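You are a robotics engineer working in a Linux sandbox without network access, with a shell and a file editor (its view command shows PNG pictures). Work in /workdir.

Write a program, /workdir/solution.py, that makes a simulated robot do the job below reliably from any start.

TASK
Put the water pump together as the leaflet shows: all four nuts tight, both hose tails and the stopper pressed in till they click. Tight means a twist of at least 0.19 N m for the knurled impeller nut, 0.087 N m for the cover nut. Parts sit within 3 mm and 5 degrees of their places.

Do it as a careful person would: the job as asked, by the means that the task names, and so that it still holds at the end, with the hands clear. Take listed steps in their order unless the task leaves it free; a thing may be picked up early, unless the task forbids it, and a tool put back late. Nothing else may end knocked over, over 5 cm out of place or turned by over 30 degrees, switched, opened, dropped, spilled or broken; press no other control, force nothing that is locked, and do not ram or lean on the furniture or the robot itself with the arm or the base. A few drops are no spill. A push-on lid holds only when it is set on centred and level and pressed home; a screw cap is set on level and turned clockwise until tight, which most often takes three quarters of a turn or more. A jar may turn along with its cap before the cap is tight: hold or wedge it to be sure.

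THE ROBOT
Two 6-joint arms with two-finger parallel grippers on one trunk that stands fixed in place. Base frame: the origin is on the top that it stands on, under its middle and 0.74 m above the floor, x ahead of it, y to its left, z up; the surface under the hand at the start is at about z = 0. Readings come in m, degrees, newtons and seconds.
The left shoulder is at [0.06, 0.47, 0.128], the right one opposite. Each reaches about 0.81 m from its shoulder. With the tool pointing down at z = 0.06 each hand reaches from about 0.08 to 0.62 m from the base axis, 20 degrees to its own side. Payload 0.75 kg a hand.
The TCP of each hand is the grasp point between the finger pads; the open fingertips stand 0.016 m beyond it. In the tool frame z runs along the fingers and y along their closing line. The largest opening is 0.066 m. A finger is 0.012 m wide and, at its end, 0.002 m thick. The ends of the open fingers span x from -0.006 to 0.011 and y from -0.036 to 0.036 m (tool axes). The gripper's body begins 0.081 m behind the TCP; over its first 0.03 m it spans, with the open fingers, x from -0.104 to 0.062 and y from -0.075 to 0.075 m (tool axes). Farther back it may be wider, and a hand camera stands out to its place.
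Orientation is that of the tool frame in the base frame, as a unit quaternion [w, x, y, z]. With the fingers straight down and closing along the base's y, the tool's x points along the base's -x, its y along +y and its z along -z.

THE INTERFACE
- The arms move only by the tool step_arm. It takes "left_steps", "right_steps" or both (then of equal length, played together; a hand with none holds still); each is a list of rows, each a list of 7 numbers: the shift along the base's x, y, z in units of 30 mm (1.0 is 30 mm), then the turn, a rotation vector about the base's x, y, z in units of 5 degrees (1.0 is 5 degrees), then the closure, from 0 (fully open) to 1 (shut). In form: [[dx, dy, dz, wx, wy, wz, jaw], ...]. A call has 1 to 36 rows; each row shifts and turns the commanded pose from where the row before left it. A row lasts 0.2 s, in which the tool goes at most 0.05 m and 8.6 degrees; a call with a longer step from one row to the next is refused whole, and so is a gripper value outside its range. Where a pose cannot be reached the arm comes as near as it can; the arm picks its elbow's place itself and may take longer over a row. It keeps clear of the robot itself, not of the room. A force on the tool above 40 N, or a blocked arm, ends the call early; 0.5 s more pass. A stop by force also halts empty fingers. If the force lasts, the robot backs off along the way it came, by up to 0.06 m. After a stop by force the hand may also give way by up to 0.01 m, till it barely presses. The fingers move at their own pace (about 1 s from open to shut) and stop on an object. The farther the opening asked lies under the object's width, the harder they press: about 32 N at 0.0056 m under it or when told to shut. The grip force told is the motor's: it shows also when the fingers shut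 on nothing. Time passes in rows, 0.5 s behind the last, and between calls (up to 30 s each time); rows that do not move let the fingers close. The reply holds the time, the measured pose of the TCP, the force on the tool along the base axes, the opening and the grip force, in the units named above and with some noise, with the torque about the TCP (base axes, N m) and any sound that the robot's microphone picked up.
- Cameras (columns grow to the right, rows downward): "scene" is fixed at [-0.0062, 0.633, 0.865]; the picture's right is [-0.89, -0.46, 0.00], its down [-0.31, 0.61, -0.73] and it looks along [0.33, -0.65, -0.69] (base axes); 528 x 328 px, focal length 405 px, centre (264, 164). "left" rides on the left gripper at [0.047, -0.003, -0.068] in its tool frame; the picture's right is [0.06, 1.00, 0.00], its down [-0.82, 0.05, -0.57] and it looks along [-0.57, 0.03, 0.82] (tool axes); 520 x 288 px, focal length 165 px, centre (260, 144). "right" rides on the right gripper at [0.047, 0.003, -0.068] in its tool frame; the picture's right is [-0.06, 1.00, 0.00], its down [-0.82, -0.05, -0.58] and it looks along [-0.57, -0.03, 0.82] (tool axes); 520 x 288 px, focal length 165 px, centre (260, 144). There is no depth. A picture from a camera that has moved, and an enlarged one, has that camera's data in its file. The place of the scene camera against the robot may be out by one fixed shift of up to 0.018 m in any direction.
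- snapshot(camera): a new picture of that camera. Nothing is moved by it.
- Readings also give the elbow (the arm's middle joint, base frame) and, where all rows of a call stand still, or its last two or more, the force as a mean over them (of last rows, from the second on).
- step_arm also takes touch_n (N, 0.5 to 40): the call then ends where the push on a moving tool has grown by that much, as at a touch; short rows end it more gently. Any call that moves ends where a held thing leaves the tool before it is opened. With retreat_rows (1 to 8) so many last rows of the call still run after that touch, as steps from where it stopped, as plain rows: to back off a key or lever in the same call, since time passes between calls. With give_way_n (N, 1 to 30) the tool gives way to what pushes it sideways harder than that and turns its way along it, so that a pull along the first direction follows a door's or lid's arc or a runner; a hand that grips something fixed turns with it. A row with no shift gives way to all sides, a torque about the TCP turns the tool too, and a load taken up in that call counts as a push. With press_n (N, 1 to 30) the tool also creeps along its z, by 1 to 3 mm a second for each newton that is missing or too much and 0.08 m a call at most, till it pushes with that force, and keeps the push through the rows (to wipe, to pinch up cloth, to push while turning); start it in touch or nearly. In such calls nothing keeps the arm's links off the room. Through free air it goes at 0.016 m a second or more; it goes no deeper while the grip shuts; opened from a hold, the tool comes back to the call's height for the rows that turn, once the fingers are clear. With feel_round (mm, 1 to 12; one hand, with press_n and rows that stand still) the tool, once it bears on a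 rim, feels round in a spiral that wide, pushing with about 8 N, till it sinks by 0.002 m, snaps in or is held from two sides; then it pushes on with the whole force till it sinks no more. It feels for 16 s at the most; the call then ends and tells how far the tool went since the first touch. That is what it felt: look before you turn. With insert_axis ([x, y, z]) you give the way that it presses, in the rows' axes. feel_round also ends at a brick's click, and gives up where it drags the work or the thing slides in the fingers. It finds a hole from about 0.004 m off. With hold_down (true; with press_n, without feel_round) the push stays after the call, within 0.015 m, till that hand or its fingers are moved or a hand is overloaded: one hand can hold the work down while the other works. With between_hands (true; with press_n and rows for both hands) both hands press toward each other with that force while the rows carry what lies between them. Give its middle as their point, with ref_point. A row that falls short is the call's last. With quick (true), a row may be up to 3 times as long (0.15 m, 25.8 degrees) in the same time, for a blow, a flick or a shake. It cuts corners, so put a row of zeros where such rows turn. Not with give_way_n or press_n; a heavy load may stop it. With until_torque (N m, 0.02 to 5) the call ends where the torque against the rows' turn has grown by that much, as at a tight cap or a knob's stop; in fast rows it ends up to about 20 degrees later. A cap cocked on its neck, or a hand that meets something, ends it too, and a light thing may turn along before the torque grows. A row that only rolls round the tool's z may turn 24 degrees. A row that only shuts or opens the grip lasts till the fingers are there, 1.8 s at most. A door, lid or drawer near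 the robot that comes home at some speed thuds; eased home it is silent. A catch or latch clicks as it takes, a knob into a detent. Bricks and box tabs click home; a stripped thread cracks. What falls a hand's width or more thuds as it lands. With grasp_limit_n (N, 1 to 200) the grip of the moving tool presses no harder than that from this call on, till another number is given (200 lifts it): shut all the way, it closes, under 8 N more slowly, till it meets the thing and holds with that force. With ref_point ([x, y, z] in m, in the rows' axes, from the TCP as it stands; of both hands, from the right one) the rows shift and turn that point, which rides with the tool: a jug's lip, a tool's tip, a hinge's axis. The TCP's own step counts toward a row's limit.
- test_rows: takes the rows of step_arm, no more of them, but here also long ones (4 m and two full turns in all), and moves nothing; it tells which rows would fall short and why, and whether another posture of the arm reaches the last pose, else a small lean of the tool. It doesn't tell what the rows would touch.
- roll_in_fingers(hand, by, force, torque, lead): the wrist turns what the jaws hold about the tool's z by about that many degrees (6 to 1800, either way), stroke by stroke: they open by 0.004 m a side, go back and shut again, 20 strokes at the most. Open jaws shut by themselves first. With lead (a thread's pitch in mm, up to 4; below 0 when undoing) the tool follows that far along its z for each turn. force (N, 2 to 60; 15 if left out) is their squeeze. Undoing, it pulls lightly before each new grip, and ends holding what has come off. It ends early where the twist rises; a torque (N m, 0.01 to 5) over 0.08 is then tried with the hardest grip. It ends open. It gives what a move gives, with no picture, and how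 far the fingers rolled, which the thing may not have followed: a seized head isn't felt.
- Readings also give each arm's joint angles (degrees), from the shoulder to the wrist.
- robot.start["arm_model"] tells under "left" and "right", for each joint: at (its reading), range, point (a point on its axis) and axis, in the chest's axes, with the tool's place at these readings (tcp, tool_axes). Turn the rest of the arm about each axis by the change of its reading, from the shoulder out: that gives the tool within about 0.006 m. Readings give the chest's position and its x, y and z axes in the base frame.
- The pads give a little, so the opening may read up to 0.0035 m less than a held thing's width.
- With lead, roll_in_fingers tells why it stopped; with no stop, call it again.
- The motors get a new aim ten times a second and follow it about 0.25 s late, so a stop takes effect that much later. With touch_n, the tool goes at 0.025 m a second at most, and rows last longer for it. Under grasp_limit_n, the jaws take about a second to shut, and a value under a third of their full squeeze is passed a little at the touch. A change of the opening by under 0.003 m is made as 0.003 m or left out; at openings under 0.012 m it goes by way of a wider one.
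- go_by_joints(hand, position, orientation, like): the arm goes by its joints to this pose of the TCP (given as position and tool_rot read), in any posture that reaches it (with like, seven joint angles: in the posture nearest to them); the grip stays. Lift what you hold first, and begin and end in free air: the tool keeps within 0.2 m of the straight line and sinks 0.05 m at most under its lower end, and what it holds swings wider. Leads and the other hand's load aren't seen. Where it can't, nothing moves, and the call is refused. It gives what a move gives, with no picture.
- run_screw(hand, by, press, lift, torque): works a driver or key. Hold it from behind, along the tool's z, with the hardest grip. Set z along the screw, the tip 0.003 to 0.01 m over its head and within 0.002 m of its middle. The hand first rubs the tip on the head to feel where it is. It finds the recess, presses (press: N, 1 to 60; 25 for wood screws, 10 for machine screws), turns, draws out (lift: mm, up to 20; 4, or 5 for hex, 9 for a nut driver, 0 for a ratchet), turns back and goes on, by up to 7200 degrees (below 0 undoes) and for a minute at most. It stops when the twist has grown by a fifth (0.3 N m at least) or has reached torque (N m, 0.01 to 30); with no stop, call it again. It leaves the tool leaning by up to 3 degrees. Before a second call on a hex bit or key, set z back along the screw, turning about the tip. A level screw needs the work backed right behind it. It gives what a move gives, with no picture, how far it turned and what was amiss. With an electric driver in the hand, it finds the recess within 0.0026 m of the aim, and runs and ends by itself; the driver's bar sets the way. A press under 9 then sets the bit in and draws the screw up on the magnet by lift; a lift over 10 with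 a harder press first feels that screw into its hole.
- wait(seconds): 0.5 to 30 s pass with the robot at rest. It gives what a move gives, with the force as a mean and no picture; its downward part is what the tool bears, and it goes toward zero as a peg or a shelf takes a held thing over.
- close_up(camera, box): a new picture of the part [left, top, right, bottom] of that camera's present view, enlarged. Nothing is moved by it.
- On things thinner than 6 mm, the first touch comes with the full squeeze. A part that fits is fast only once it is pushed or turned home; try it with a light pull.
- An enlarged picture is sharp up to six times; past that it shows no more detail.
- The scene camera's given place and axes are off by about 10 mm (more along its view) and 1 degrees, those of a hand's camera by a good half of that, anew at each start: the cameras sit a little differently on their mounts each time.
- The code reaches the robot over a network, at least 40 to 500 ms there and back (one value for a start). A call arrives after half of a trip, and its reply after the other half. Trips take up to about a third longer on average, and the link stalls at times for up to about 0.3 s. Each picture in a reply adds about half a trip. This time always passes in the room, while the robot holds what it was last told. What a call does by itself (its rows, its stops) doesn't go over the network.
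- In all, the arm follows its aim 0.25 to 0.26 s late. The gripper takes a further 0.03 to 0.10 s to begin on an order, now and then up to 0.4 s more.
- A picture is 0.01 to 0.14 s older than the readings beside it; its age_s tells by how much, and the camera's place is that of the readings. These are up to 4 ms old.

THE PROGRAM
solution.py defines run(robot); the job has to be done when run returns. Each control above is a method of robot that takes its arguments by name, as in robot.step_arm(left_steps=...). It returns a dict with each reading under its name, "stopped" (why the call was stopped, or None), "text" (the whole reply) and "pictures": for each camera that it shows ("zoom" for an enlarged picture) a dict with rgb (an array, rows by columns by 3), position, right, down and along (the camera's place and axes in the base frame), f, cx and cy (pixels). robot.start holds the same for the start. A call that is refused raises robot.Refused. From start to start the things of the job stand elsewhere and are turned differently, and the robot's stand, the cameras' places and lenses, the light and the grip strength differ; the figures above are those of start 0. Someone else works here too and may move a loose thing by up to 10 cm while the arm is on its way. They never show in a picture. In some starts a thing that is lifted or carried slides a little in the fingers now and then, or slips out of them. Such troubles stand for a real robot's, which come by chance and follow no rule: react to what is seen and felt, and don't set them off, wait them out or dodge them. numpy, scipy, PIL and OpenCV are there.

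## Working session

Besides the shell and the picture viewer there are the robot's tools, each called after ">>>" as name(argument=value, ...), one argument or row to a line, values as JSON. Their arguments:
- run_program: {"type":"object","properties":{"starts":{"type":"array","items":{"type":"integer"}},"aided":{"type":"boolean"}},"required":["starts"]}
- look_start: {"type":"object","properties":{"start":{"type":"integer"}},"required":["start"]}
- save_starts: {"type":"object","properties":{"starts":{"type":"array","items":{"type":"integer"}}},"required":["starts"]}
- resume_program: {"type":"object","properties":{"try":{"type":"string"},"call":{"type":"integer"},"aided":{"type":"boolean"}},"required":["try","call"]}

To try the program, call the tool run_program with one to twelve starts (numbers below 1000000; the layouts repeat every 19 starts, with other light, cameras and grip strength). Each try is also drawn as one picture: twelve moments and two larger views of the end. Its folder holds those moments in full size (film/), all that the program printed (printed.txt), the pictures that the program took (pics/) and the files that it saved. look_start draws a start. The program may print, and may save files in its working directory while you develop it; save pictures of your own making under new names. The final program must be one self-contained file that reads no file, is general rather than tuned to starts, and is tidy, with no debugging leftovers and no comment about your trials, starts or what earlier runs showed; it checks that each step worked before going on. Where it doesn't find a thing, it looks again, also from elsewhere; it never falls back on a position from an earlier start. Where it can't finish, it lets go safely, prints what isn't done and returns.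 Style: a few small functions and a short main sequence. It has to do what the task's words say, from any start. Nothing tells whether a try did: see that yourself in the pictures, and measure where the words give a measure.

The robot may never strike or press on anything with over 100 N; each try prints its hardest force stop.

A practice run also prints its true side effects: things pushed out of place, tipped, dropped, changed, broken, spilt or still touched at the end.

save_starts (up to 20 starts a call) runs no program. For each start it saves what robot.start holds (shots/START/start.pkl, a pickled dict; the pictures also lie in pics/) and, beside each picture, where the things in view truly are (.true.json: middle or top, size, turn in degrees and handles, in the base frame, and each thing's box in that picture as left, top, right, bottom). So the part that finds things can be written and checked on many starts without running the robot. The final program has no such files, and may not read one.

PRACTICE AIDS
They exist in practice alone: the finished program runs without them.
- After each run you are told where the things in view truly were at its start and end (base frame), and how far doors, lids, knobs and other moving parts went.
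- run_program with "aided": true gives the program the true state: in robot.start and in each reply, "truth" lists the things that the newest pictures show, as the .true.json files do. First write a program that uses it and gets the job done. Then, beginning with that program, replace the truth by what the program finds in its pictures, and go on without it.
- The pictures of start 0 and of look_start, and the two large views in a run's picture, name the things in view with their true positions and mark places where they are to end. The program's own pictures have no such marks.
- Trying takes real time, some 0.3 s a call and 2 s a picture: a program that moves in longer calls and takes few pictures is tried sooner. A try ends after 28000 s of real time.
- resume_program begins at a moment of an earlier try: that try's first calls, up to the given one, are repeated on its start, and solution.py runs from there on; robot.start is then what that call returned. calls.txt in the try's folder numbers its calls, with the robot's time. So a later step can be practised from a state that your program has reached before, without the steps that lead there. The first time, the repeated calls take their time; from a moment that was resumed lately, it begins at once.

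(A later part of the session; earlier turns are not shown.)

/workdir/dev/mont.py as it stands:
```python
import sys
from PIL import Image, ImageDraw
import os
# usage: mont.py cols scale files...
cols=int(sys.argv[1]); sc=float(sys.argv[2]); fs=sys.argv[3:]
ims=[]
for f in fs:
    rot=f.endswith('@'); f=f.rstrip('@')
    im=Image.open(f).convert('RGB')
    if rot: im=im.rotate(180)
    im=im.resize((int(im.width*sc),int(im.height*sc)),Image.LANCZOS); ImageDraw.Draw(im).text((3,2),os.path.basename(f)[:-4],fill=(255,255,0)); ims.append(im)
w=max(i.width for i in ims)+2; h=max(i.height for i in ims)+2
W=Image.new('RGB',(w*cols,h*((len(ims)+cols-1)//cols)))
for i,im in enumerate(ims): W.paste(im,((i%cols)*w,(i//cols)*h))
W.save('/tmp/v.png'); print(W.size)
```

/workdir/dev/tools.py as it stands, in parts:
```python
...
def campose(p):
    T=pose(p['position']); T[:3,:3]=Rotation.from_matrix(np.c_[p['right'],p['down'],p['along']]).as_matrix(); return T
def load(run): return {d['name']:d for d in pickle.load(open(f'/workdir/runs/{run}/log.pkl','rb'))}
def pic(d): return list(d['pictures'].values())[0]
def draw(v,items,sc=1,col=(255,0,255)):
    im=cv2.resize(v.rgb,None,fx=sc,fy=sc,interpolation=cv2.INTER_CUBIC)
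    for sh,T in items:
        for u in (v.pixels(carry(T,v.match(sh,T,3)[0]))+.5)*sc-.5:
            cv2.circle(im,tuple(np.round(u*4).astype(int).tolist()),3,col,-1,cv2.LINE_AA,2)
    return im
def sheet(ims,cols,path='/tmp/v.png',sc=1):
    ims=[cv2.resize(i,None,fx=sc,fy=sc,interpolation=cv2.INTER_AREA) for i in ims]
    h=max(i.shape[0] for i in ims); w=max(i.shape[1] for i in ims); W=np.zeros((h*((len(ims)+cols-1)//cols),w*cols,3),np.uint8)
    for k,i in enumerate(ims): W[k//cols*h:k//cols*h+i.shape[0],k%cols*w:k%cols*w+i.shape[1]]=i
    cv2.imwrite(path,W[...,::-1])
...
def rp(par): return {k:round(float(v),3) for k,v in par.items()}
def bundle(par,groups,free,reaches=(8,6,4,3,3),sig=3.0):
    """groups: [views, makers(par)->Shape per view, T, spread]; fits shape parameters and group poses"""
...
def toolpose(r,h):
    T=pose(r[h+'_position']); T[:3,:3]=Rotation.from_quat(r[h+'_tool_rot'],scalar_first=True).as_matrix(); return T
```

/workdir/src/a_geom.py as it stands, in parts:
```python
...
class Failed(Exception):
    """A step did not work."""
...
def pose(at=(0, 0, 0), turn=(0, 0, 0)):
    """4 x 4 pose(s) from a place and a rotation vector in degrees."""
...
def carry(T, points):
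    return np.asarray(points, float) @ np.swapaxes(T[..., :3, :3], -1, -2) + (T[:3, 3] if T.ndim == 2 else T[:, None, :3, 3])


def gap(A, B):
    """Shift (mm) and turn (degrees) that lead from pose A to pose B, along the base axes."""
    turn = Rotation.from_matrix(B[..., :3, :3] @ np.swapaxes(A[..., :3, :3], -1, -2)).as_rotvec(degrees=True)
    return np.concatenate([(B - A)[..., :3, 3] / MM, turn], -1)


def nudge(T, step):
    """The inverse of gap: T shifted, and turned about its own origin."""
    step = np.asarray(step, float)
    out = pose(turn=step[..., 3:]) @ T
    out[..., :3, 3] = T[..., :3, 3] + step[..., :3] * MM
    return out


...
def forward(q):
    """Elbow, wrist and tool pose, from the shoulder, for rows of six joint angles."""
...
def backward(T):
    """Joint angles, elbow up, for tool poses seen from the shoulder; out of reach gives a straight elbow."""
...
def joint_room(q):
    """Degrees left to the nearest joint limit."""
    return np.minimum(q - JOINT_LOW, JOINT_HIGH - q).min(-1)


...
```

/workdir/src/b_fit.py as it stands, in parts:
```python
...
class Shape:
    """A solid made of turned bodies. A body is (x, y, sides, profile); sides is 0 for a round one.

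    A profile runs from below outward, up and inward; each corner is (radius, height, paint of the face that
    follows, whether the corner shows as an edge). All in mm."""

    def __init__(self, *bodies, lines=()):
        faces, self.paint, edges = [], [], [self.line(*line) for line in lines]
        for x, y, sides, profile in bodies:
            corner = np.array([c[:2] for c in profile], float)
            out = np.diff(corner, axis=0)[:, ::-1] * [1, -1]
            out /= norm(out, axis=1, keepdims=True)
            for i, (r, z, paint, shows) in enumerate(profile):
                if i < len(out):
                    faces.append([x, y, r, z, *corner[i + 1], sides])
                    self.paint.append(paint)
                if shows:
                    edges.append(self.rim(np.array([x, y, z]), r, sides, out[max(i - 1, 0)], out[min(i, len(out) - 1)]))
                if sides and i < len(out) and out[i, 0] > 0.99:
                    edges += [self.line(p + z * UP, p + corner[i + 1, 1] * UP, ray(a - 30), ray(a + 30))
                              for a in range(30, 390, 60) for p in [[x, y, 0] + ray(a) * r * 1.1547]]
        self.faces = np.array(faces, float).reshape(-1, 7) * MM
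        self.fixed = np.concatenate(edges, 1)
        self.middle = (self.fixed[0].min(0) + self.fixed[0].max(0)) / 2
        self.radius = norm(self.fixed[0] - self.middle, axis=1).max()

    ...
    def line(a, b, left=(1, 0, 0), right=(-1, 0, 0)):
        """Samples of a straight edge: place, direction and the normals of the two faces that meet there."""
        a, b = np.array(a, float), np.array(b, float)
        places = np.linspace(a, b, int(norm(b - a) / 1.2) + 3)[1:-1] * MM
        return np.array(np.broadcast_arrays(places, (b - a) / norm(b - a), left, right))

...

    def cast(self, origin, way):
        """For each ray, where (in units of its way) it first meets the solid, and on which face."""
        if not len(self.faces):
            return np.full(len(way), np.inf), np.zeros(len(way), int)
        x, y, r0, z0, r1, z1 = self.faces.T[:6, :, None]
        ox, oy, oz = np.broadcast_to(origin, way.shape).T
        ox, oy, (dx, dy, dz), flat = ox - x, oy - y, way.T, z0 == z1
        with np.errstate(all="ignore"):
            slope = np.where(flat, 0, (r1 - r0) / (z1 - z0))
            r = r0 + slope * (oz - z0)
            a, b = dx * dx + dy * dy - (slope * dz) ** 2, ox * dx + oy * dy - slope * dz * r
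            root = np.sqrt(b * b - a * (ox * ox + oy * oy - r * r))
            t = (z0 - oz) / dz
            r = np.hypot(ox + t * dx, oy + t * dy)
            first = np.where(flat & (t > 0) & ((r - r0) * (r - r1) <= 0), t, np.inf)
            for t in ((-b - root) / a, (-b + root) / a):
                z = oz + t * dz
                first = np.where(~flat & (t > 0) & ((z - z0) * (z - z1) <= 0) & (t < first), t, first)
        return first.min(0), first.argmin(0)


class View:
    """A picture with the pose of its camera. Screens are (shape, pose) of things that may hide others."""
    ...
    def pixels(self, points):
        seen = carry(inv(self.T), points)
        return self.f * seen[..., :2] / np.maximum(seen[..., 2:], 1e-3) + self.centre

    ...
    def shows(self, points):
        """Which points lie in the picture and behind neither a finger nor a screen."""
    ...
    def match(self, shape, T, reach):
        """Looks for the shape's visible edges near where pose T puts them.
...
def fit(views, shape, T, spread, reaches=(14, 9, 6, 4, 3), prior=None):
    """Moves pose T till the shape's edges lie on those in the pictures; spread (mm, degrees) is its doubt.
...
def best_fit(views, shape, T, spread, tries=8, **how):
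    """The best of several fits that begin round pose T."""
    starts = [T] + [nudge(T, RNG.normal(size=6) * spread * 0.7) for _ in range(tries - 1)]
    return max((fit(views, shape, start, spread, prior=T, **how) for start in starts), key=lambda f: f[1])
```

View /tmp/v.png

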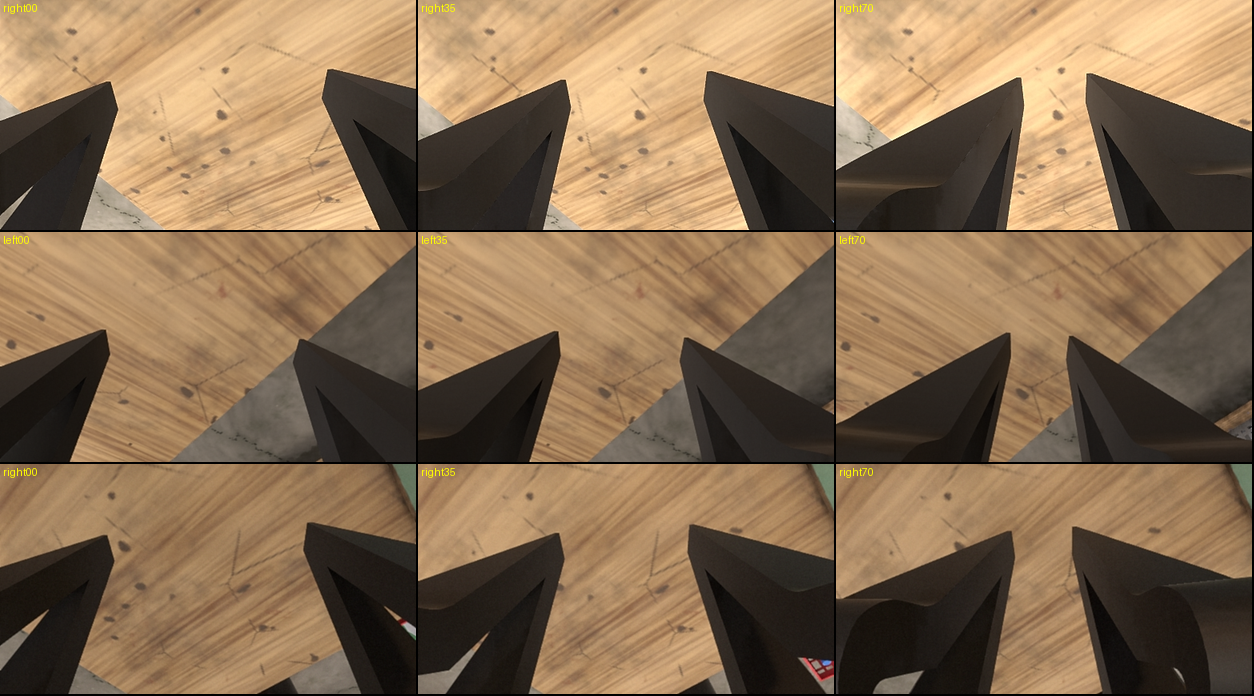

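View /workdir/start0/pics/000_scene.png

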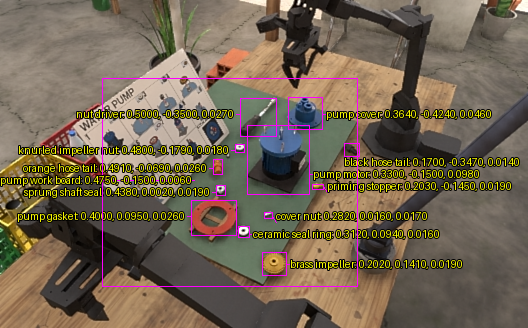

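```bash
cd /workdir && cat > dev/meas_fing.py <<'E'
for f in ['src/a_geom.py','src/b_fit.py','dev/tools.py']: exec(open('/workdir/'+f).read())
def mk(w):
    def make(p):
        L=[]
        for s in(-1,1):
            P=lambda side,outer,d:(side*(p['a']+p['ka']*d),s*(w/2+p['g']+(p['t']+p['kt']*d if outer else p['kr']*d)),16-d)
            L+=[(P(1,1,1),P(1,1,p['len'])),(P(-1,0,1),P(-1,0,p['len'])),(P(-.85,0,0),P(.85,0,0))]
        return Shape(lines=L)
    return make
par=dict(a=5.2,ka=.28,t=1.5,kt=.32,kr=.035,g=0,len=22)
groups=[];names=[]
for st in(1,2,3,7):
    L=load(f'012_start{st}')
    for h in('right','left'):
        vs=[];ms=[]
        for j in('00','35','70'):
            d=L[h+j]; p=pic(d); vs.append(View(p,inv(toolpose(d['last'],h))@campose(p))); ms.append(mk(d['last'][h+'_width']*1e3))
        T,s=best_fit(vs[1:2],ms[1](par),pose([.0025,0,0]),np.array([4,4,4,1,1,1.]),reaches=(24,16,10,6,4,3))
        groups.append([vs,ms,T,[10,10,10,3,3,3]]); print(st,h,round(s,2),gap(np.eye(4),T))
for it in range(2):
    par,res=bundle(par,groups,['a','ka','t','kt','kr','g'],reaches=(12,8,6,4,3,3)); print(rp(par),np.round(res,2))
for g in groups: print(gap(np.eye(4),g[2]), gap(np.eye(4),inv(g[2])@g[0][0].T)[:3])
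sheet([draw(v,[(m(par),g[2])]) for g in groups[:2] for v,m in zip(g[0],g[1])],3)
E
python dev/meas_fing.py
```

```text
1 right 0.6 [ 2.82  2.5  -4.31 -0.16  1.73 -0.56]
1 left 0.58 [ 8.96 -0.09 -2.6  -0.41  1.73  0.2 ]
2 right 0.59 [ 7.2  -0.1  -0.44  0.04  1.57 -0.42]
2 left 0.43 [-3.26 -0.32 -6.37  0.79  0.28 -0.43]
3 right 0.29 [ 3.24 -4.23 -2.05 -0.06 -0.37  0.13]
3 left 0.59 [ 9.26 -1.3  -5.68 -0.33  2.14  0.46]
7 right 0.6 [ 4.17 -0.75  1.76  0.42  1.4  -0.24]
7 left 0.62 [ 3.45  1.56  1.85 -0.04  1.4   0.06]
{'a': 4.96, 'ka': 0.275, 't': 2.266, 'kt': 0.453, 'kr': 0.095, 'g': 0.02, 'len': 22.0} [0.15 0.47 0.37 0.87 0.79 0.46 0.24 0.42]
{'a': 5.032, 'ka': 0.27, 't': 1.824, 'kt': 0.496, 'kr': 0.096, 'g': 0.005, 'len': 22.0} [0.16 0.47 0.37 0.88 0.85 0.46 0.24 0.43]
[ 1.71  2.86 -3.05  0.07  5.15 -0.13] [ 49.49  -0.62 -62.13]
[ 7.92  0.75 -0.3   1.63  4.13  1.16] [ 42.62  -7.88 -65.14]
[ 5.73  0.12  2.79  0.55  4.19 -0.03] [ 45.19   1.19 -69.18]
[-5.22 -2.57 -6.52 -5.77  7.97 -3.92] [ 59.11   7.93 -53.78]
[ 0.81 -5.23  2.02 -0.13  7.42 -1.47] [ 53.62   8.79 -65.1 ]
[ 8.84 -1.01 -5.77  0.15  4.69  0.72] [ 42.11  -3.93 -58.97]
[ 2.39 -1.16  5.65 -0.59  4.78 -0.62] [ 49.51   4.45 -71.09]
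[ 1.45  1.57  6.19 -0.76  4.82 -0.69] [ 50.68  -3.89 -70.65]
```

View /tmp/v.png

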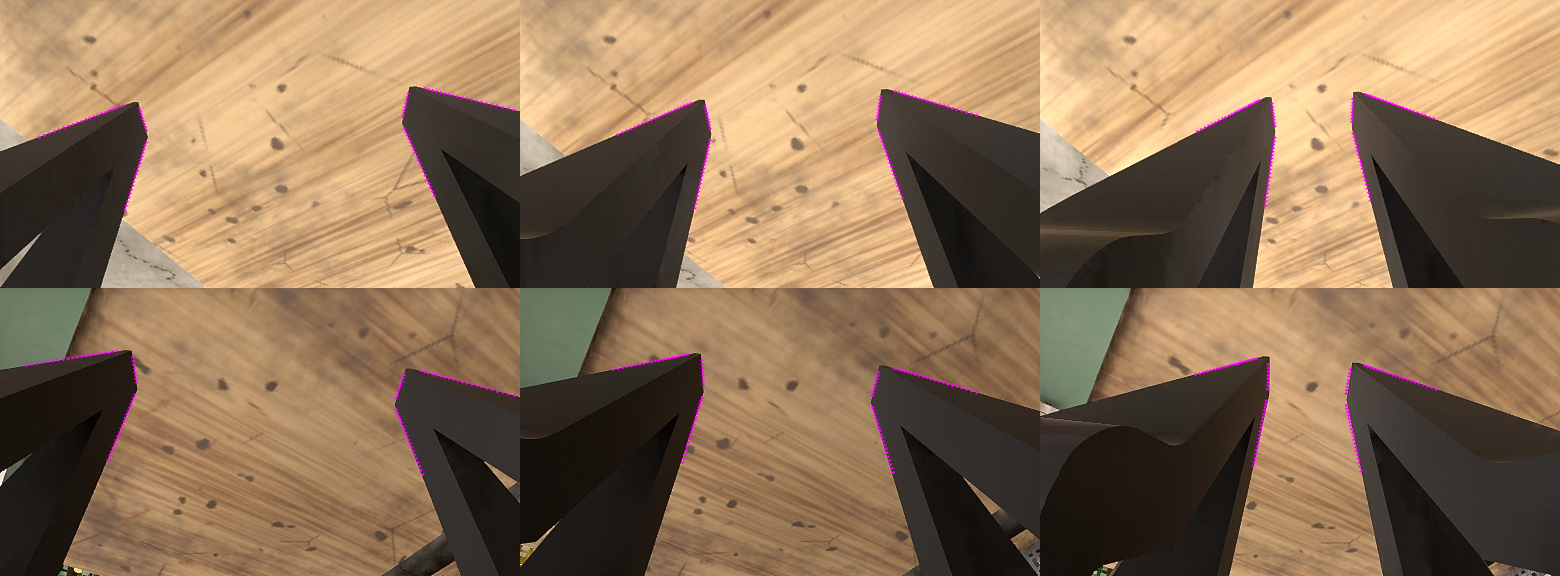

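```bash
cd /workdir && cat > dev/meas_fing.py <<'E'
for f in ['src/a_geom.py','src/b_fit.py','dev/tools.py']: exec(open('/workdir/'+f).read())
def mk(w):
    def make(p):
        L=[]
        for s in(-1,1):
            A=lambda d:(p['a']+p['ka']*d,s*(w/2+p['t']+p['kt']*d),16-d)
            B=lambda d:(-p['a']-p['kb']*d,s*(w/2+p['g']+p['kr']*d),16-d)
            L+=[(A(1),A(p['len'])),(B(1),B(p['len'])),((.85*p['a'],s*w/2,16+p['tz']),(-.85*p['a'],s*w/2,16-p['tz']))]
        return Shape(lines=L)
    return make
par=dict(a=5.0,ka=.2,kb=.36,t=1.8,kt=.5,kr=.09,g=0,len=22,tz=0)
groups=[];names=[]
for st in(1,2,3,7):
    L=load(f'012_start{st}')
    for h in('right','left'):
        vs=[];ms=[]
        for j in('00','35','70'):
            d=L[h+j]; p=pic(d); vs.append(View(p,inv(toolpose(d['last'],h))@campose(p))); ms.append(mk(d['last'][h+'_width']*1e3))
        T,s=best_fit(vs[1:2],ms[1](par),pose([.0025,0,0]),np.array([6,6,6,.6,.6,.6]),tries=40,reaches=(24,16,10,6,4,3))
        groups.append([vs,ms,T,[100,100,100,.15,.15,.15]]); print(st,h,round(s,2),gap(np.eye(4),T),[d['last'][h+'_width'] for d in [L[h+j] for j in('00','35','70')]],p['f'])
for it in range(2):
    par,res=bundle(par,groups,['a','ka','kb','t','kt','kr','g','tz'],reaches=(12,8,6,4,3,3)); print(rp(par),np.round(res,2))
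for g in groups: print(gap(np.eye(4),g[2]), gap(np.eye(4),inv(g[2])@g[0][0].T)[:3])
sheet([draw(v,[(m(par),g[2])]) for g in groups[3:5] for v,m in zip(g[0],g[1])],3)
E
python dev/meas_fing.py
```

```text
1 right 0.82 [ 2.94  2.82 -3.83  0.11  0.61 -0.2 ] [0.0659, 0.0429, 0.0198] 364.6
1 left 0.9 [ 8.94  0.09 -0.64  0.02  0.25  0.24] [0.0659, 0.0429, 0.0198] 364.6
2 right 0.89 [ 6.93 -0.05  2.15  0.12  0.3  -0.31] [0.0661, 0.0431, 0.0199] 364.6
2 left 0.84 [-8.29 -2.55  1.77  0.17  0.44 -0.15] [0.0661, 0.0431, 0.0199] 364.6
3 right 0.78 [-2.68 -6.39 -3.78 -0.02  0.57  0.12] [0.066, 0.0431, 0.0201] 364.6
3 left 0.86 [ 9.92 -1.22 -6.08 -0.2   0.54  0.44] [0.066, 0.0431, 0.0201] 364.6
7 right 0.85 [ 3.55 -0.88  4.92  0.01  0.52 -0.27] [0.0659, 0.0429, 0.0199] 364.6
7 left 0.85 [ 2.78  1.71  4.98  0.06  0.49 -0.07] [0.0659, 0.0429, 0.0199] 364.6
{'a': 4.899, 'ka': 0.208, 'kb': 0.353, 't': 1.76, 'kt': 0.436, 'kr': 0.1, 'g': -0.066, 'len': 22.0, 'tz': -0.017} [0.18 0.55 0.43 0.17 0.46 0.41 0.27 0.44]
{'a': 4.899, 'ka': 0.207, 'kb': 0.355, 't': 1.748, 'kt': 0.438, 'kr': 0.1, 'g': -0.071, 'len': 22.0, 'tz': -0.013} [0.18 0.52 0.43 0.16 0.46 0.41 0.26 0.44]
[ 2.93  2.85 -3.07  0.06  0.72 -0.14] [ 43.33  -0.6  -65.77]
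[ 9.01  0.42 -0.14  0.66  0.18  0.66] [ 37.01  -6.05 -68.21]
[ 6.89  0.06  2.76  0.34  0.19 -0.16] [ 39.1    1.59 -72.13]
[-8.3  -2.54  2.81  0.41  0.34 -0.18] [ 54.75  -2.06 -70.79]
[-2.46 -6.31 -3.33 -0.03  0.69  0.14] [ 49.05   8.37 -65.57]
[10.   -1.05 -5.8   0.02  0.54  0.65] [ 36.58  -3.67 -61.85]
[ 3.57 -1.08  5.64 -0.3   0.54 -0.45] [ 42.94   3.85 -74.57]
[ 2.68  1.68  6.08 -0.31  0.5  -0.39] [ 43.97  -4.83 -74.13]
```

```bash
cd /workdir && cat >> dev/meas_fing.py <<'E'
for gi in (0,1,2,4,5,7):
    g=groups[gi]; print('group',gi)
    for v,m in zip(g[0],g[1]):
        sh=m(par); pl,px,ac,w=v.match(sh,g[2],4); r=((px-v.pixels(carry(g[2],pl)))*ac).sum(1)
        out=[]
        for s in(-1,1):
            for sel in[(pl[:,0]>0)&(pl[:,2]<.0155),(pl[:,2]>.0155),(pl[:,0]<0)&(pl[:,2]<.0155)]:
                k=np.flatnonzero(sel&(pl[:,1]*s>0)); out.append('%5.1f%5.1f'%(r[k[:3]].mean(),r[k[-3:]].mean()))
        print(' | '.join(out))
E
python dev/meas_fing.py | tail -24
```

```text
group 0
 -0.1 -0.2 |  -0.0  0.1 |   0.0 -0.1 |   0.0  0.4 |  -0.3 -0.2 |   0.1  0.2
 -0.0  0.1 |  -0.2 -0.1 |   0.0  0.1 |  -0.2 -0.1 |  -0.1  0.0 |   0.0  0.1
 -0.1 -0.0 |   0.1  0.1 |   0.2  0.4 |  -0.4 -0.3 |  -0.3  0.0 |  -0.1 -0.2
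group 1
 -0.2 -0.4 |   0.8  0.7 |   0.3  0.3 |   0.2  0.1 |   0.2  0.0 |   0.5  0.5
 -0.0 -0.1 |   0.7  0.5 |   0.2  0.3 |   0.2 -0.1 |   0.3  0.2 |   0.3  0.3
  0.1  0.2 |  -1.4 -1.5 |  -1.4 -1.3 |  -0.7 -0.9 |  -1.3 -1.4 |  -1.6 -1.7
group 2
 -0.9 -0.8 |   0.6  0.7 |  -0.0  0.2 |   0.6  0.8 |  -0.4 -0.3 |   0.4  0.5
 -0.1  0.2 |  -0.5  0.1 |   0.1  0.3 |  -0.4 -0.3 |   0.0  0.1 |   0.1  0.2
 -0.1  0.2 |  -0.2 -0.3 |  -0.1  0.1 |  -0.8 -0.9 |  -0.5 -0.3 |  -0.6 -0.6
group 4
  1.0  1.0 |  -0.3 -0.1 |   0.5  0.2 |  -0.8 -0.6 |  -0.5 -0.2 |  -0.4 -0.7
 -0.1 -0.5 |  -0.5 -0.3 |  -0.1 -0.4 |   0.2  0.4 |   0.5  0.8 |   0.6  0.5
 -0.4 -0.9 |  -0.5 -0.3 |  -0.1 -0.4 |   0.1  0.1 |   0.3  0.6 |   0.5  0.3
group 5
  0.3  0.3 |   0.2  0.0 |   0.1  0.1 |  -0.4 -0.6 |   0.0 -0.0 |  -0.1  0.0
  0.2  0.2 |   0.3  0.1 |   0.1  0.1 |  -0.1 -0.2 |   0.8  0.6 |   0.3  0.4
 -0.8 -0.9 |  -0.4 -0.7 |  -0.7 -0.6 |   0.9  1.0 |  -0.1 -0.3 |  -0.1  0.0
group 7
  0.0 -0.3 |  -1.0 -1.0 |  -0.9 -1.4 |   0.0 -0.1 |  -0.9 -0.9 |  -0.9 -1.3
  0.3  0.2 |   0.4  0.2 |   0.5  0.1 |   0.6  0.4 |   0.5  0.5 |   0.4  0.0
  0.4  0.1 |   0.5  0.4 |   0.5  0.0 |   0.3 -0.1 |   0.3  0.4 |   0.1 -0.4
```

```bash
cd /workdir && ls runs/007_start0/*.png | xargs -n1 basename | tr '\n' ' '; python - <<'E'
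import pickle,json
d=pickle.load(open('/workdir/shots/3/start.pkl','rb'))
print(d.keys()); print(d['arm_model']['right'])
print(json.load(open('/workdir/shots/0/pics/000_scene.true.json')) if 0 else '')
E
ls shots/0/pics; head -c 1500 shots/0/pics/*scene.true.json; python - <<'E'
import glob,cv2,numpy as np
fs=sorted(glob.glob('/workdir/runs/007_start0/*.png'))
ims=[cv2.imread(f) for f in fs]; ims=[i[::-1,::-1][:,110:410] for i in ims if i.shape[:2]==(288,520)]
ims=[cv2.resize(i,None,fx=.62,fy=.62,interpolation=cv2.INTER_AREA) for i in ims]
while len(ims)%8: ims.append(ims[0]*0)
cv2.imwrite('/tmp/v.png',np.vstack([np.hstack(ims[i:i+8]) for i in range(0,len(ims),8)]))
E
```

```text
black_hose_tail0.png black_hose_tail1.png brass_impeller0.png brass_impeller1.png ceramic_seal_ring0.png ceramic_seal_ring1.png cover_nut0.png cover_nut1.png film.png inlet_strainer0.png inlet_strainer1.png knurled_impeller_nut0.png priming_stopper0.png priming_stopper1.png pump_cover0.png pump_cover1.png pump_gasket0.png pump_gasket1.png pump_motor0.png pump_motor1.png sprung_shaft_seal1.png dict_keys(['stopped', 'text', 't', 'left_position', 'left_tool_rot', 'left_force', 'left_torque', 'left_width', 'left_grip_force', 'left_joint angles', 'left_elbow', 'right_position', 'right_tool_rot', 'right_force', 'right_torque', 'right_width', 'right_grip_force', 'right_joint angles', 'right_elbow', 'chest position', 'chest axes', 'pictures', 'arm_model'])
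{'at': [60.21, 23.46, 0.0, 36.8, 0.01, 120.53, 60.15], 'range': [[-175.0, 175.0], [-104.0, 70.0], [0.0, 0.0], [2.0, 178.0], [-175.0, 175.0], [-105.0, 126.0], [-175.0, 175.0]], 'point': [[0.06, -0.47, -0.048], [0.06, -0.47, 0.0], [0.06, -0.47, 0.0], [0.1465, -0.3189, 0.2515], [0.2327, -0.1682, 0.3507], [0.2759, -0.0929, 0.4004], [0.2751, -0.0941, 0.2956]], 'axis': [[0.0, 0.0, 1.0], [-0.8679, 0.4968, 0.0], [0.0, 0.0, 0.0], [-0.8679, 0.4968, 0.0], [0.4313, 0.7536, 0.4961], [-0.8679, 0.4967, 0.0001], [-0.0069, -0.0119, -0.9999]], 'slides': [False, False, False, False, False, False, False], 'tcp': [0.2746, -0.0952, 0.2006], 'tool_axes': [[-1.0, -0.0003, 0.0061], [-0.0003, 0.9999, -0.0119], [-0.0061, -0.0119, -0.9999]]}

000_left.json
000_left.png
000_left.true.json
000_right.json
000_right.png
000_right.true.json
000_scene.json
000_scene.png
000_scene.true.json
{"time_s": 0.0, "things": [{"name": "ceramic seal ring", "centre": [0.312, 0.094, 0.016], "size": [0.03, 0.03, 0.009], "yaw": -84.0, "tilt": 0, "foot_top_z": [0.012, 0.021], "box": [238, 226, 249, 237]}, {"name": "sprung shaft seal", "centre": [0.438, 0.002, 0.019], "size": [0.024, 0.024, 0.014], "yaw": -85.0, "tilt": 0, "foot_top_z": [0.012, 0.026], "box": [216, 185, 225, 195]}, {"name": "brass impeller", "centre": [0.202, 0.141, 0.019], "size": [0.057, 0.057, 0.014], "yaw": 12.0, "tilt": 0, "foot_top_z": [0.012, 0.026], "box": [262, 252, 286, 275]}, {"name": "pump gasket", "centre": [0.4, 0.095, 0.026], "size": [0.116, 0.116, 0.003], "yaw": -90.0, "tilt": 0, "foot_top_z": [0.024, 0.027], "box": [191, 200, 236, 235]}, {"name": "pump cover", "centre": [0.364, -0.424, 0.046], "size": [0.116, 0.116, 0.068], "yaw": -46.0, "tilt": 0, "foot_top_z": [0.012, 0.08], "box": [288, 97, 322, 129]}, {"name": "inlet strainer", "centre":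 [0.369, -0.277, 0.028], "size": [0.025, 0.025, 0.032], "yaw": 25.0, "tilt": 0, "foot_top_z": [0.012, 0.044]}, {"name": "knurled impeller nut", "centre": [0.48, -0.179, 0.018], "size": [0.026, 0.026, 0.011], "yaw": 180.0, "tilt": 0, "foot_top_z": [0.012, 0.023], "box": [235, 144, 244, 152]}, {"name": "cover nut", "centre": [0.282, 0.016, 0.017], "size": [0.01, 0.012, 0.018], "yaw": -177.0, "tilt": 90, "foot_top_z": [0.012, 0.022], "box": [264, 212, 272, 218]}, {"name": "cover nut", "centre": [0.422, -0.238, 0.017], "size": [0.01, 0.012, 0.018], "yaw": -177.0
```

View /tmp/v.png

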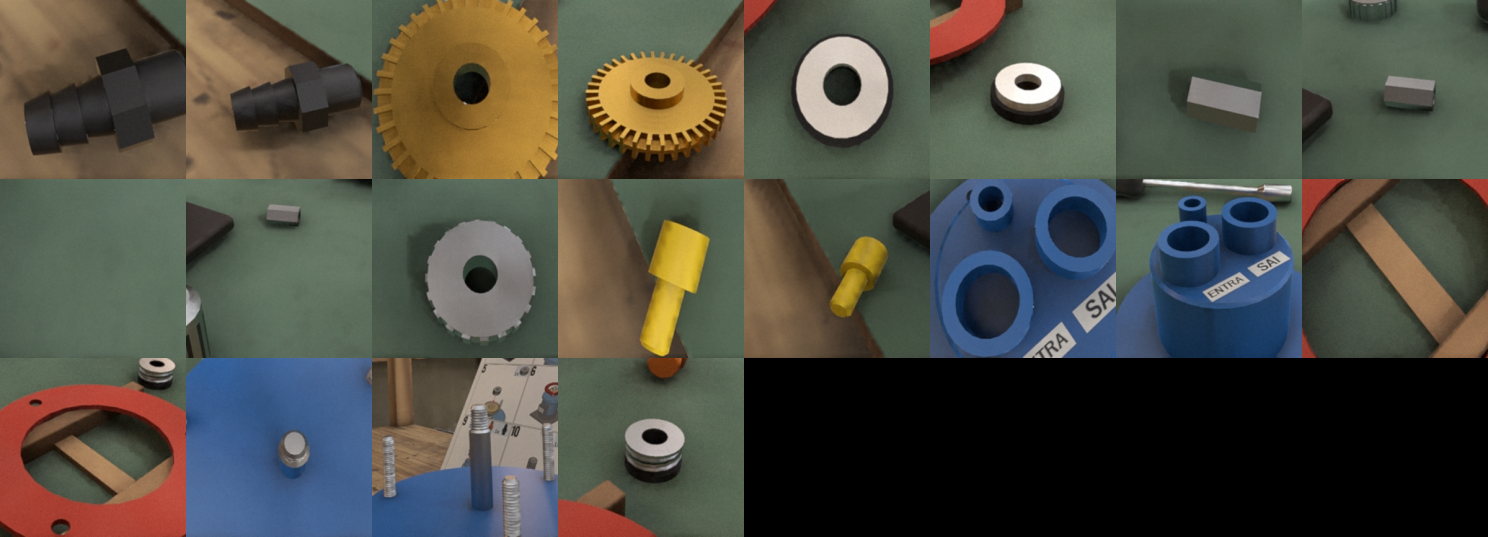

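```bash
cd /workdir && python - <<'E'
import json,glob
for s in (0,5,11):
    seen={}
    for f in glob.glob(f'/workdir/shots/{s}/pics/*.true.json'):
        for t in json.load(open(f))['things']:
            if any(k in t['name'] for k in('rest','motor','board','leaflet','driver','tail')): seen[t['name']]={k:v for k,v in t.items() if k not in('box','name')}
    for k,v in seen.items(): print(s,k,v)
E
cat runs/012_start1/calls.txt | head -5; ls runs/012_start1 runs/012_start1/pics; python dev/mont.py 3 0.9 runs/007_start0/pump_gasket0.png@ runs/007_start0/pump_gasket1.png@ runs/008_start0/m00.png@ runs/008_start0/m05.png@ runs/008_start9/m04.png@ runs/008_start9/m07.png@
```

```text
0 black hose tail {'centre': [0.17, -0.347, 0.014], 'size': [0.027, 0.027, 0.05], 'yaw': 62.0, 'tilt': 90, 'foot_top_z': [-0.004, 0.031]}
0 orange hose tail {'centre': [0.491, -0.069, 0.026], 'size': [0.027, 0.027, 0.05], 'yaw': 33.0, 'tilt': 90, 'foot_top_z': [0.011, 0.04]}
0 pump motor {'centre': [0.33, -0.15, 0.098], 'size': [0.14, 0.14, 0.172], 'yaw': -90.0, 'tilt': 0, 'foot_top_z': [0.012, 0.184]}
0 pump work board {'centre': [0.475, -0.15, 0.006], 'size': [0.7, 0.55, 0.012], 'yaw': -90.0, 'tilt': 0, 'foot_top_z': [0.0, 0.012]}
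0 nut driver {'centre': [0.5, -0.35, 0.027], 'size': [0.229, 0.034, 0.03], 'yaw': -90.0, 'tilt': 0, 'foot_top_z': [0.012, 0.042], 'handles': [[0.5, -0.282, 0.027]]}
5 black hose tail {'centre': [0.49, 0.168, 0.026], 'size': [0.027, 0.027, 0.05], 'yaw': 157.0, 'tilt': 90, 'foot_top_z': [0.007, 0.044]}
5 orange hose tail {'centre': [0.448, 0.058, 0.026], 'size': [0.027, 0.027, 0.05], 'yaw': 104.0, 'tilt': 90, 'foot_top_z': [0.012, 0.039]}
5 pump motor {'centre': [0.33, 0.05, 0.098], 'size': [0.14, 0.14, 0.172], 'yaw': -90.0, 'tilt': 0, 'foot_top_z': [0.012, 0.184]}
5 gasket rest {'centre': [0.4, 0.295, 0.018], 'size': [0.13, 0.07, 0.012], 'yaw': -90.0, 'tilt': 0, 'foot_top_z': [0.012, 0.024]}
5 pump work board {'centre': [0.475, 0.05, 0.006], 'size': [0.7, 0.55, 0.012], 'yaw': -90.0, 'tilt': 0, 'foot_top_z': [0.0, 0.012]}
11 black hose tail {'centre': [0.214, -0.295, 0.026], 'size': [0.027, 0.027, 0.05], 'yaw': 1.0, 'tilt': 90, 'foot_top_z': [0.012, 0.039]}
11 orange hose tail {'centre': [0.243, -0.19, 0.026], 'size': [0.027, 0.027, 0.05], 'yaw': 36.0, 'tilt': 90, 'foot_top_z': [0.012, 0.039]}
11 pump motor {'centre': [0.28, 0.0, 0.098], 'size': [0.14, 0.14, 0.172], 'yaw': -90.0, 'tilt': 0, 'foot_top_z': [0.012, 0.184]}
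11 nut driver {'centre': [0.45, -0.2, 0.027], 'size': [0.229, 0.034, 0.03], 'yaw': -90.0, 'tilt': 0, 'foot_top_z': [0.012, 0.042], 'handles': [[0.45, -0.132, 0.027]]}
11 gasket rest {'centre': [0.35, 0.245, 0.018], 'size': [0.13, 0.07, 0.012], 'yaw': -90.0, 'tilt': 0, 'foot_top_z': [0.012, 0.024]}
1 1.6 s step_arm
2 3.2 s step_arm
3 3.3 s close_up
4 5.5 s step_arm
5 5.6 s close_up
runs/012_start1:
calls.txt
film
film.png
left00.png
left35.png
left70.png
log.pkl
pics
printed.txt
right00.png
right35.png
right70.png
solution.py

runs/012_start1/pics:
000_left.json
000_left.png
000_right.json
000_right.png
000_scene.json
000_scene.png
003_zoom.json
003_zoom.png
006_zoom.json
006_zoom.png
008_zoom.json
008_zoom.png
012_zoom.json
012_zoom.png
014_zoom.json
014_zoom.png
016_zoom.json
016_zoom.png
(1410, 522)
```

View /tmp/v.png

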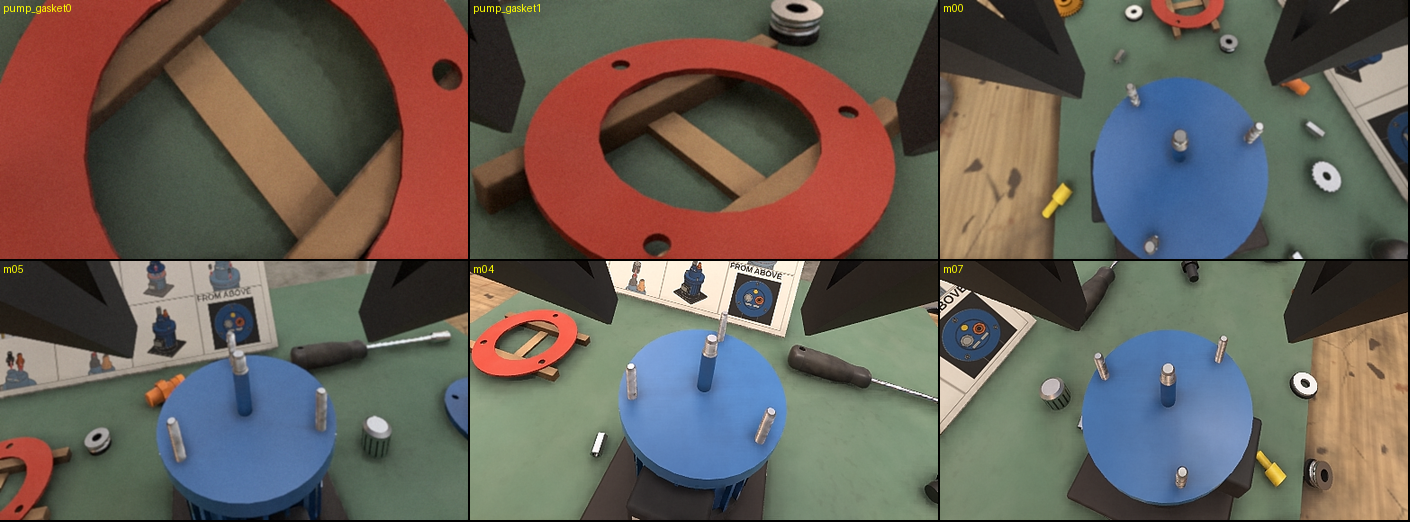

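```bash
cd /workdir && python - <<'E'
s=open('src/b_fit.py').read()
s=s.replace('''    A profile runs from below outward, up and inward; each corner is (radius, height, paint of the face that
    follows, whether the corner shows as an edge). All in mm."""''','''    A profile runs from below outward, up and inward. Each corner reads "radius height paint" (mm; the paint is
    that of the next face), with a "~" behind it where no clear edge shows."""''')
s=s.replace('''        faces, self.paint, edges = [], [], [self.line(*line) for line in lines]
        for x, y, sides, profile in bodies:
            corner = np.array([c[:2] for c in profile], float)
''','''        faces, self.paint, self.blocks, edges = [], [], [], [self.line(*line) for line in lines]
        for x, y, sides, text in bodies:
            profile = [entry.split() for entry in text.split(",")]
            corner = np.array([entry[:2] for entry in profile], float)
''')
s=s.replace('''            for i, (r, z, paint, shows) in enumerate(profile):
                if i < len(out):
                    faces.append([x, y, r, z, *corner[i + 1], sides])
                    self.paint.append(paint)
                if shows:
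''','''            for i, (r, z) in enumerate(corner):
                if i < len(out):
                    faces.append([x, y, r, z, *corner[i + 1], sides])
                    self.paint.append(profile[i][2])
                    if corner[i + 1, 1] > z + 1:
                        widest = max(r, corner[i + 1, 0]) * (1.1 if sides else 1)
                        self.blocks.append(np.array([x, y, corner[:, 0].min() or -99, widest, z, corner[i + 1, 1]]) * MM)
                if r > 0 and profile[i][-1] != "~":
''')
s=s.replace('''    def cast(self''','''    def distance(self, points):
        """A lower bound of each point's distance from the solid; negative inside."""
        x, y, bore, wide, low, high = np.array(self.blocks).T[:, :, None]
        r, z = np.hypot(points[:, 0] - x, points[:, 1] - y), points[:, 2]
        return np.maximum(np.maximum(r - wide, bore - r), np.maximum(low - z, z - high)).min(0)

    def cast(self''')
open('src/b_fit.py','w').write(s)
E
cat > src/c_parts.py <<'E'

# ---------------------------------------------------------------- the things of the job

STUDS = ray(np.array([0, 120, 240])) * 49
SOCKETS = {"black tail": (0, 17.45), "orange tail": (0, -17.45), "stopper": (24, 0)}
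BOARD_TOP, FLANGE_TOP = 0.012, 0.137

MOTOR = Shape((0, 0, 0, "0 -12 blue, 58 -12 blue, 58 0 blue, 0 0"),
              (0, 0, 0, "5 0 any ~, 5 34.6 metal, 4 34.6 metal ~, 4 46 metal ~, 3 47 metal, 0 47"),
              *[(x, y, 0, "3 0 metal ~, 3 29 metal ~, 2 30 metal, 0 30") for x, y, _ in STUDS])
RING = Shape((0, 0, 0, "5.35 0 black, 15 0 black, 15 4.8 black, 13.15 4.8 white, 13.15 9 white, 5.35 9 any, 5.35 0 ~"))
SEAL = Shape((0, 0, 0, "5.3 0 black, 12 0 black, 12 4.5 any, 11 5 any ~, 11 10.8 any ~, 12 10.8 metal, 12 14 metal,"
                       "5.3 14 any, 5.3 0 ~"))
IMPELLER = Shape((0, 0, 0, "5.3 0 brass, 28.5 0 brass, 28.5 8.5 brass, 10.5 8.5 brass, 10.5 14 brass, 5.3 14 any, 5.3 0 ~"))
KNURLED = Shape((0, 0, 0, "4.15 0 metal, 12.8 0 metal, 12.8 11 metal, 4.15 11 any, 4.15 0 ~"))
GASKET = Shape((0, 0, 0, "35.6 0 red, 58 0 red, 58 3 red, 35.6 3 red, 35.6 0 ~"),
               *[(x, y, 0, "3.5 3.01 any ~, 3.4 3.01") for x, y, _ in STUDS])
COVER = Shape((0, 0, 0, "0 0 blue, 58 0 blue, 58 7.4 blue, 34.4 7.4 blue, 34.4 50 blue, 0 50"),
              *[(0, y, 0, "13.5 50 blue, 13.5 67.8 blue, 9.25 67.8 any, 9.25 52 ~") for y in (17.45, -17.45)],
              (24, 0, 0, "7.05 50 blue, 7.05 67.8 blue, 4.1 67.8 any, 4.1 52 ~"),
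              *[(x, y, 0, "3.35 7.41 any ~, 3.25 7.41") for x, y, _ in STUDS])
NUT = Shape((0, 0, 6, "0 0 metal, 5 0 metal, 5 18 metal, 0 18"))
STOPPER = Shape((0, 0, 0, "0 0 yellow, 3 0 yellow, 4 1.5 yellow ~, 4 16 yellow, 7 16 yellow, 7 30 yellow, 0 30"))
STRAINER = Shape((0, 0, 0, "9 0 metal, 12.5 0 any, 12.5 29 metal, 10.5 32 metal, 0 32"))


def hose_tail(paint):
    return Shape((0, 0, 0, "5 0 P, 7.5 0 P, 9 2 P ~, 9 16".replace("P", paint)),
                 (0, 0, 6, "0 16 P, 12 16 P, 12 24 P, 0 24".replace("P", paint)),
                 (0, 0, 0, "8 24 P, 7 32.7 P ~, 8 32.7 P, 6.7 41.3 P ~, 7.7 41.3 P, 6.4 50 P, 5 50".replace("P", paint)))


def finger_edges(width):
    """The edges of both fingers that their own camera sees against the table."""
    lines = []
    for side in (-1, 1):
        y = width / MM / 2
        lines += [[(4.9 + 0.207 * d, side * (y + 1.75 + 0.438 * d), -d) for d in (1, 22)],
                  [(-4.9 - 0.355 * d, side * (y - 0.07 + 0.1 * d), -d) for d in (1, 22)],
                  [(x, side * y, 0) for x in (-4.2, 4.2)]]
    return Shape(lines=lines)


def finger_planes(width):
    """Each finger, a little enlarged, as the planes that bound it (inside is negative)."""
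    return [np.array([[0, 0, 1, -0.8 * MM], [1, 0, 0.21, -5.7 * MM], [-1, 0, 0.36, -5.7 * MM],
                      [0, -side, -0.1, width / 2 - 0.8 * MM], [0, side, 0.45, -width / 2 - 2.6 * MM]])
            for side in (-1, 1)]


def hand_points(width):
    """Points on the hand, each with the room (last column) that it needs round it."""
    fingers = [(x * (4.9 + (0.207 if x > 0 else 0.355) * d), side * (width / MM / 2 + y), -d, d / 12)
               for d in (0, 5, 10, 16, 23, 31, 40, 55, 75) for x in (-1, 0, 1) for side in (-1, 1)
               for y in (0.1 * d, 1.75 + 0.44 * d)]
    body = product((-38, 0, 30), (-75, -38, 0, 38, 75), (-97, -130), [10])
    bracket = product((-68, -97), (-25, 25), (-106, -150), [10])
    camera = product([60], (-22, 22), (-79, -105), [10])
    return np.array([*fingers, *body, *bracket, *camera, (0, 0, -180, 45)]) * MM
E
cat > src/d_arm.py <<'E'

# ---------------------------------------------------------------- one arm

FULL_OPENING = 0.066
TIP = np.array([2.5, 0, 16, 0, 0, 0])


class Arm:
    """One arm. The hand's frame lies between the fingertips; the trim makes up for what the motors misread."""

    def __init__(self, robot, side):
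        self.robot, self.side, start = robot, side, robot.start
        self.shoulder = np.add(start["chest position"], start["arm_model"][side]["point"][1])
        self.read(start)
        self.mount = inv(self.tool) @ self.camera_pose(start["pictures"][side])
        self.lens = inv(nudge(np.eye(4), TIP)) @ self.mount
        self.trim, self.droop, self.push, self.slack = np.zeros(14), np.zeros(6), np.zeros(6), np.zeros(6)
        self.command, self.aim, self.jaw, self.held = self.q, self.q, 0.0, None

    def read(self, reply):
        self.reply, self.width = reply, reply[self.side + "_width"]
        w, x, y, z = reply[self.side + "_tool_rot"]
        self.tool = pose(reply[self.side + "_position"], Rotation.from_quat([x, y, z, w]).as_rotvec(degrees=True))
        self.q = backward(pose(-self.shoulder) @ self.tool)[0]

    @staticmethod
    def camera_pose(picture):
        axes = np.c_[picture["right"], picture["down"], picture["along"]]
        return pose(picture["position"], Rotation.from_matrix(axes).as_rotvec(degrees=True))

    def frames(self, trim):
        return pose(self.shoulder + trim[11:] * MM), nudge(np.eye(4), TIP + trim[5:11]), np.r_[trim[:5], 0]

    def hands(self, q, trim=None):
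        """True poses of the hand at rows of joint readings."""
        base, tip, offset = self.frames(self.trim if trim is None else trim)
        return base @ forward(q + offset)[2] @ tip

    def joints(self, T):
        """Joint readings at which the hand truly has these poses."""
        base, tip, offset = self.frames(self.trim)
        return backward(inv(base) @ T @ inv(tip)) - offset

    @property
    def hand(self):
        return self.hands(self.q)[0]

    def send(self, commands, rest=0):
        """Plays joint commands as rows, split where a row would be too long."""
        commands, rows = [self.command, *commands], []
        for a, b in zip(commands, commands[1:]):
            step = gap(*forward([a, b])[2])
            only_roll = np.abs(b - a)[:5].max() < 1e-6
            count = int(max(norm(step[:3]) / 42, norm(step[3:]) / (22 if only_roll else 7.8))) + 1
            T = forward(np.linspace(a, b, count + 1))[2]
            rows += [[*row, self.jaw] for row in (gap(T[:-1], T[1:]) / [30, 30, 30, 5, 5, 5]).tolist()]
        rows += [[0.0] * 6 + [self.jaw]] * rest
        self.command = commands[-1]
        for i in range(0, len(rows), 36):
            self.read(self.robot.step_arm(**{self.side + "_steps": rows[i:i + 36]}))
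            if self.reply["stopped"]:
                self.command, self.aim, self.push = self.q + self.droop, self.q, np.zeros(6)
                raise Failed(f"the {self.side} arm was stopped: {self.reply['stopped']}")

    def drive(self, path, free=True):
        """Leads the joints along the path, each commanded ahead by its friction's dead band, the way it moves.

        In free air the lag that is left is learned as droop; in touch it is kept, and tells of the push."""
        commands, last = [], self.q if free else self.aim
        for q in path:
            self.push = np.where(np.abs(q - last) > 0.025, np.sign(q - last) * self.slack, self.push)
            commands.append(q + self.droop + self.push)
            last = np.where(np.abs(q - last) > 0.025, q, last)
        self.aim = path[-1]
        self.send(commands)
        if free:
            self.droop = self.command - self.q - self.push

    def glide(self, T, pace=8, free=True):
        """Moves the hand straight to pose T by at most so many mm a row; gives what is left of the way."""
        start = self.hands(self.q if free else self.aim)[0]
        step = gap(start, T)
        count = int(max(norm(step[:3]), 4 * norm(step[3:])) / pace) + 1
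        path = self.joints(np.array([nudge(start, step * (i + 1) / count) for i in range(count)]))
        if joint_room(path).min() < -3 or np.abs(np.diff([self.q, *path], axis=0)).max() > 40:
            raise Failed(f"the {self.side} arm does not reach")
        self.drive(path, free)
        return gap(self.hand, T)

    def settle(self, T, pace=8, within=0.3):
        for _ in range(7):
            left = self.glide(T, pace)
            if max(norm(left[:3]), norm(left[3:])) < within:
                break

    def roll(self, degrees):
        """Turns the last joint alone."""
        self.aim = self.aim + np.eye(6)[5] * degrees
        self.send([self.command + np.eye(6)[5] * degrees])

    def open(self, width):
        self.jaw = float(np.clip(1 - width / FULL_OPENING, 0, 1))
        self.send([], rest=1)

    def shut(self, force):
        self.jaw = 1.0
        self.read(self.robot.step_arm(**{self.side + "_steps": [[0.0] * 6 + [1.0]] * 2}, grasp_limit_n=force))

    def view(self, point, radius):
        """An enlarged picture of the ball round a point of the room."""
        seen = carry(inv(self.hand @ self.lens), point)
        nominal = self.robot.start["pictures"][self.side]
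        size, depth = np.array(nominal["rgb"].shape[1::-1]), max(seen[2], 0.02)
        half = size / size[1] * np.clip(nominal["f"] * radius * norm(seen) / depth ** 2, 24, size[1] / 2)
        centre = np.clip(nominal["f"] * seen[:2] / depth + size / 2, half, size - half)
        box = np.clip(np.round([*centre - half, *centre + half]), 0, [*size, *size]).astype(int).tolist()
        picture = self.robot.close_up(camera=self.side, box=box)["pictures"]["zoom"]
        self.q = backward(pose(-self.shoulder) @ self.camera_pose(picture) @ inv(self.mount))[0]
        view = View(picture, self.hand @ self.lens, [planes @ inv(self.hand) for planes in finger_planes(self.width)])
        view.q = self.q
        return view

    def learn_slack(self):
        """Measures each joint's dead band by moving it to and fro."""
        lags = []
        for step in (3, -6, 6):
            self.send(np.linspace(self.command, self.command + step, 4)[1:])
            lags.append(self.command - self.q)
        self.slack = np.maximum(0.47 * (lags[2] - lags[1]), 0)
        self.aim, self.push, self.droop = self.q, self.slack, lags[2] - self.slack

    def learn_lens(self):
        """Finds how the camera sits against the fingers, from pictures of them at two openings."""
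        views, shapes = [], []
        for width in (0.03, FULL_OPENING):
            self.open(width)
            self.send([], rest=2)
            view = self.view(self.hand[:3, 3], 0.033)
            view.T, view.fingers = self.lens, []
            views.append(view)
            shapes.append(finger_edges(self.width))
        spread = np.array([6, 6, 6, 0.5, 0.5, 0.5])
        T, share = best_fit(views[:1], shapes[0], np.eye(4), spread, tries=40, reaches=(24, 16, 10, 6, 4, 3))
        T, share = fit(views[1:], shapes[1], T, spread, prior=np.eye(4), reaches=(8, 5, 4, 3))
        if share < 0.6:
            raise Failed(f"the {self.side} camera does not show its fingers")
        self.lens = inv(T) @ self.lens

    def learn_trim(self, sightings, T):
        """Fits the trim to sightings (joints, pose against the camera) of a thing that stands at pose T."""
        q, seen = map(np.array, zip(*sightings))
        doubt = np.r_[[2.5] * 5, 3, 3, 3, 1.5, 1.5, 3, 6, 6, 6]

        def misses(trim):
            return np.r_[(gap(self.hands(q, trim) @ self.lens @ seen, T) / np.repeat([0.3, 0.12], 3)).ravel(), trim / doubt]
        result = least_squares(misses, self.trim, loss="soft_l1", f_scale=2)
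        self.trim = result.x
        return np.abs(result.fun[:-14]).reshape(-1, 6).max(1)
E
```

```text
(no output)
```

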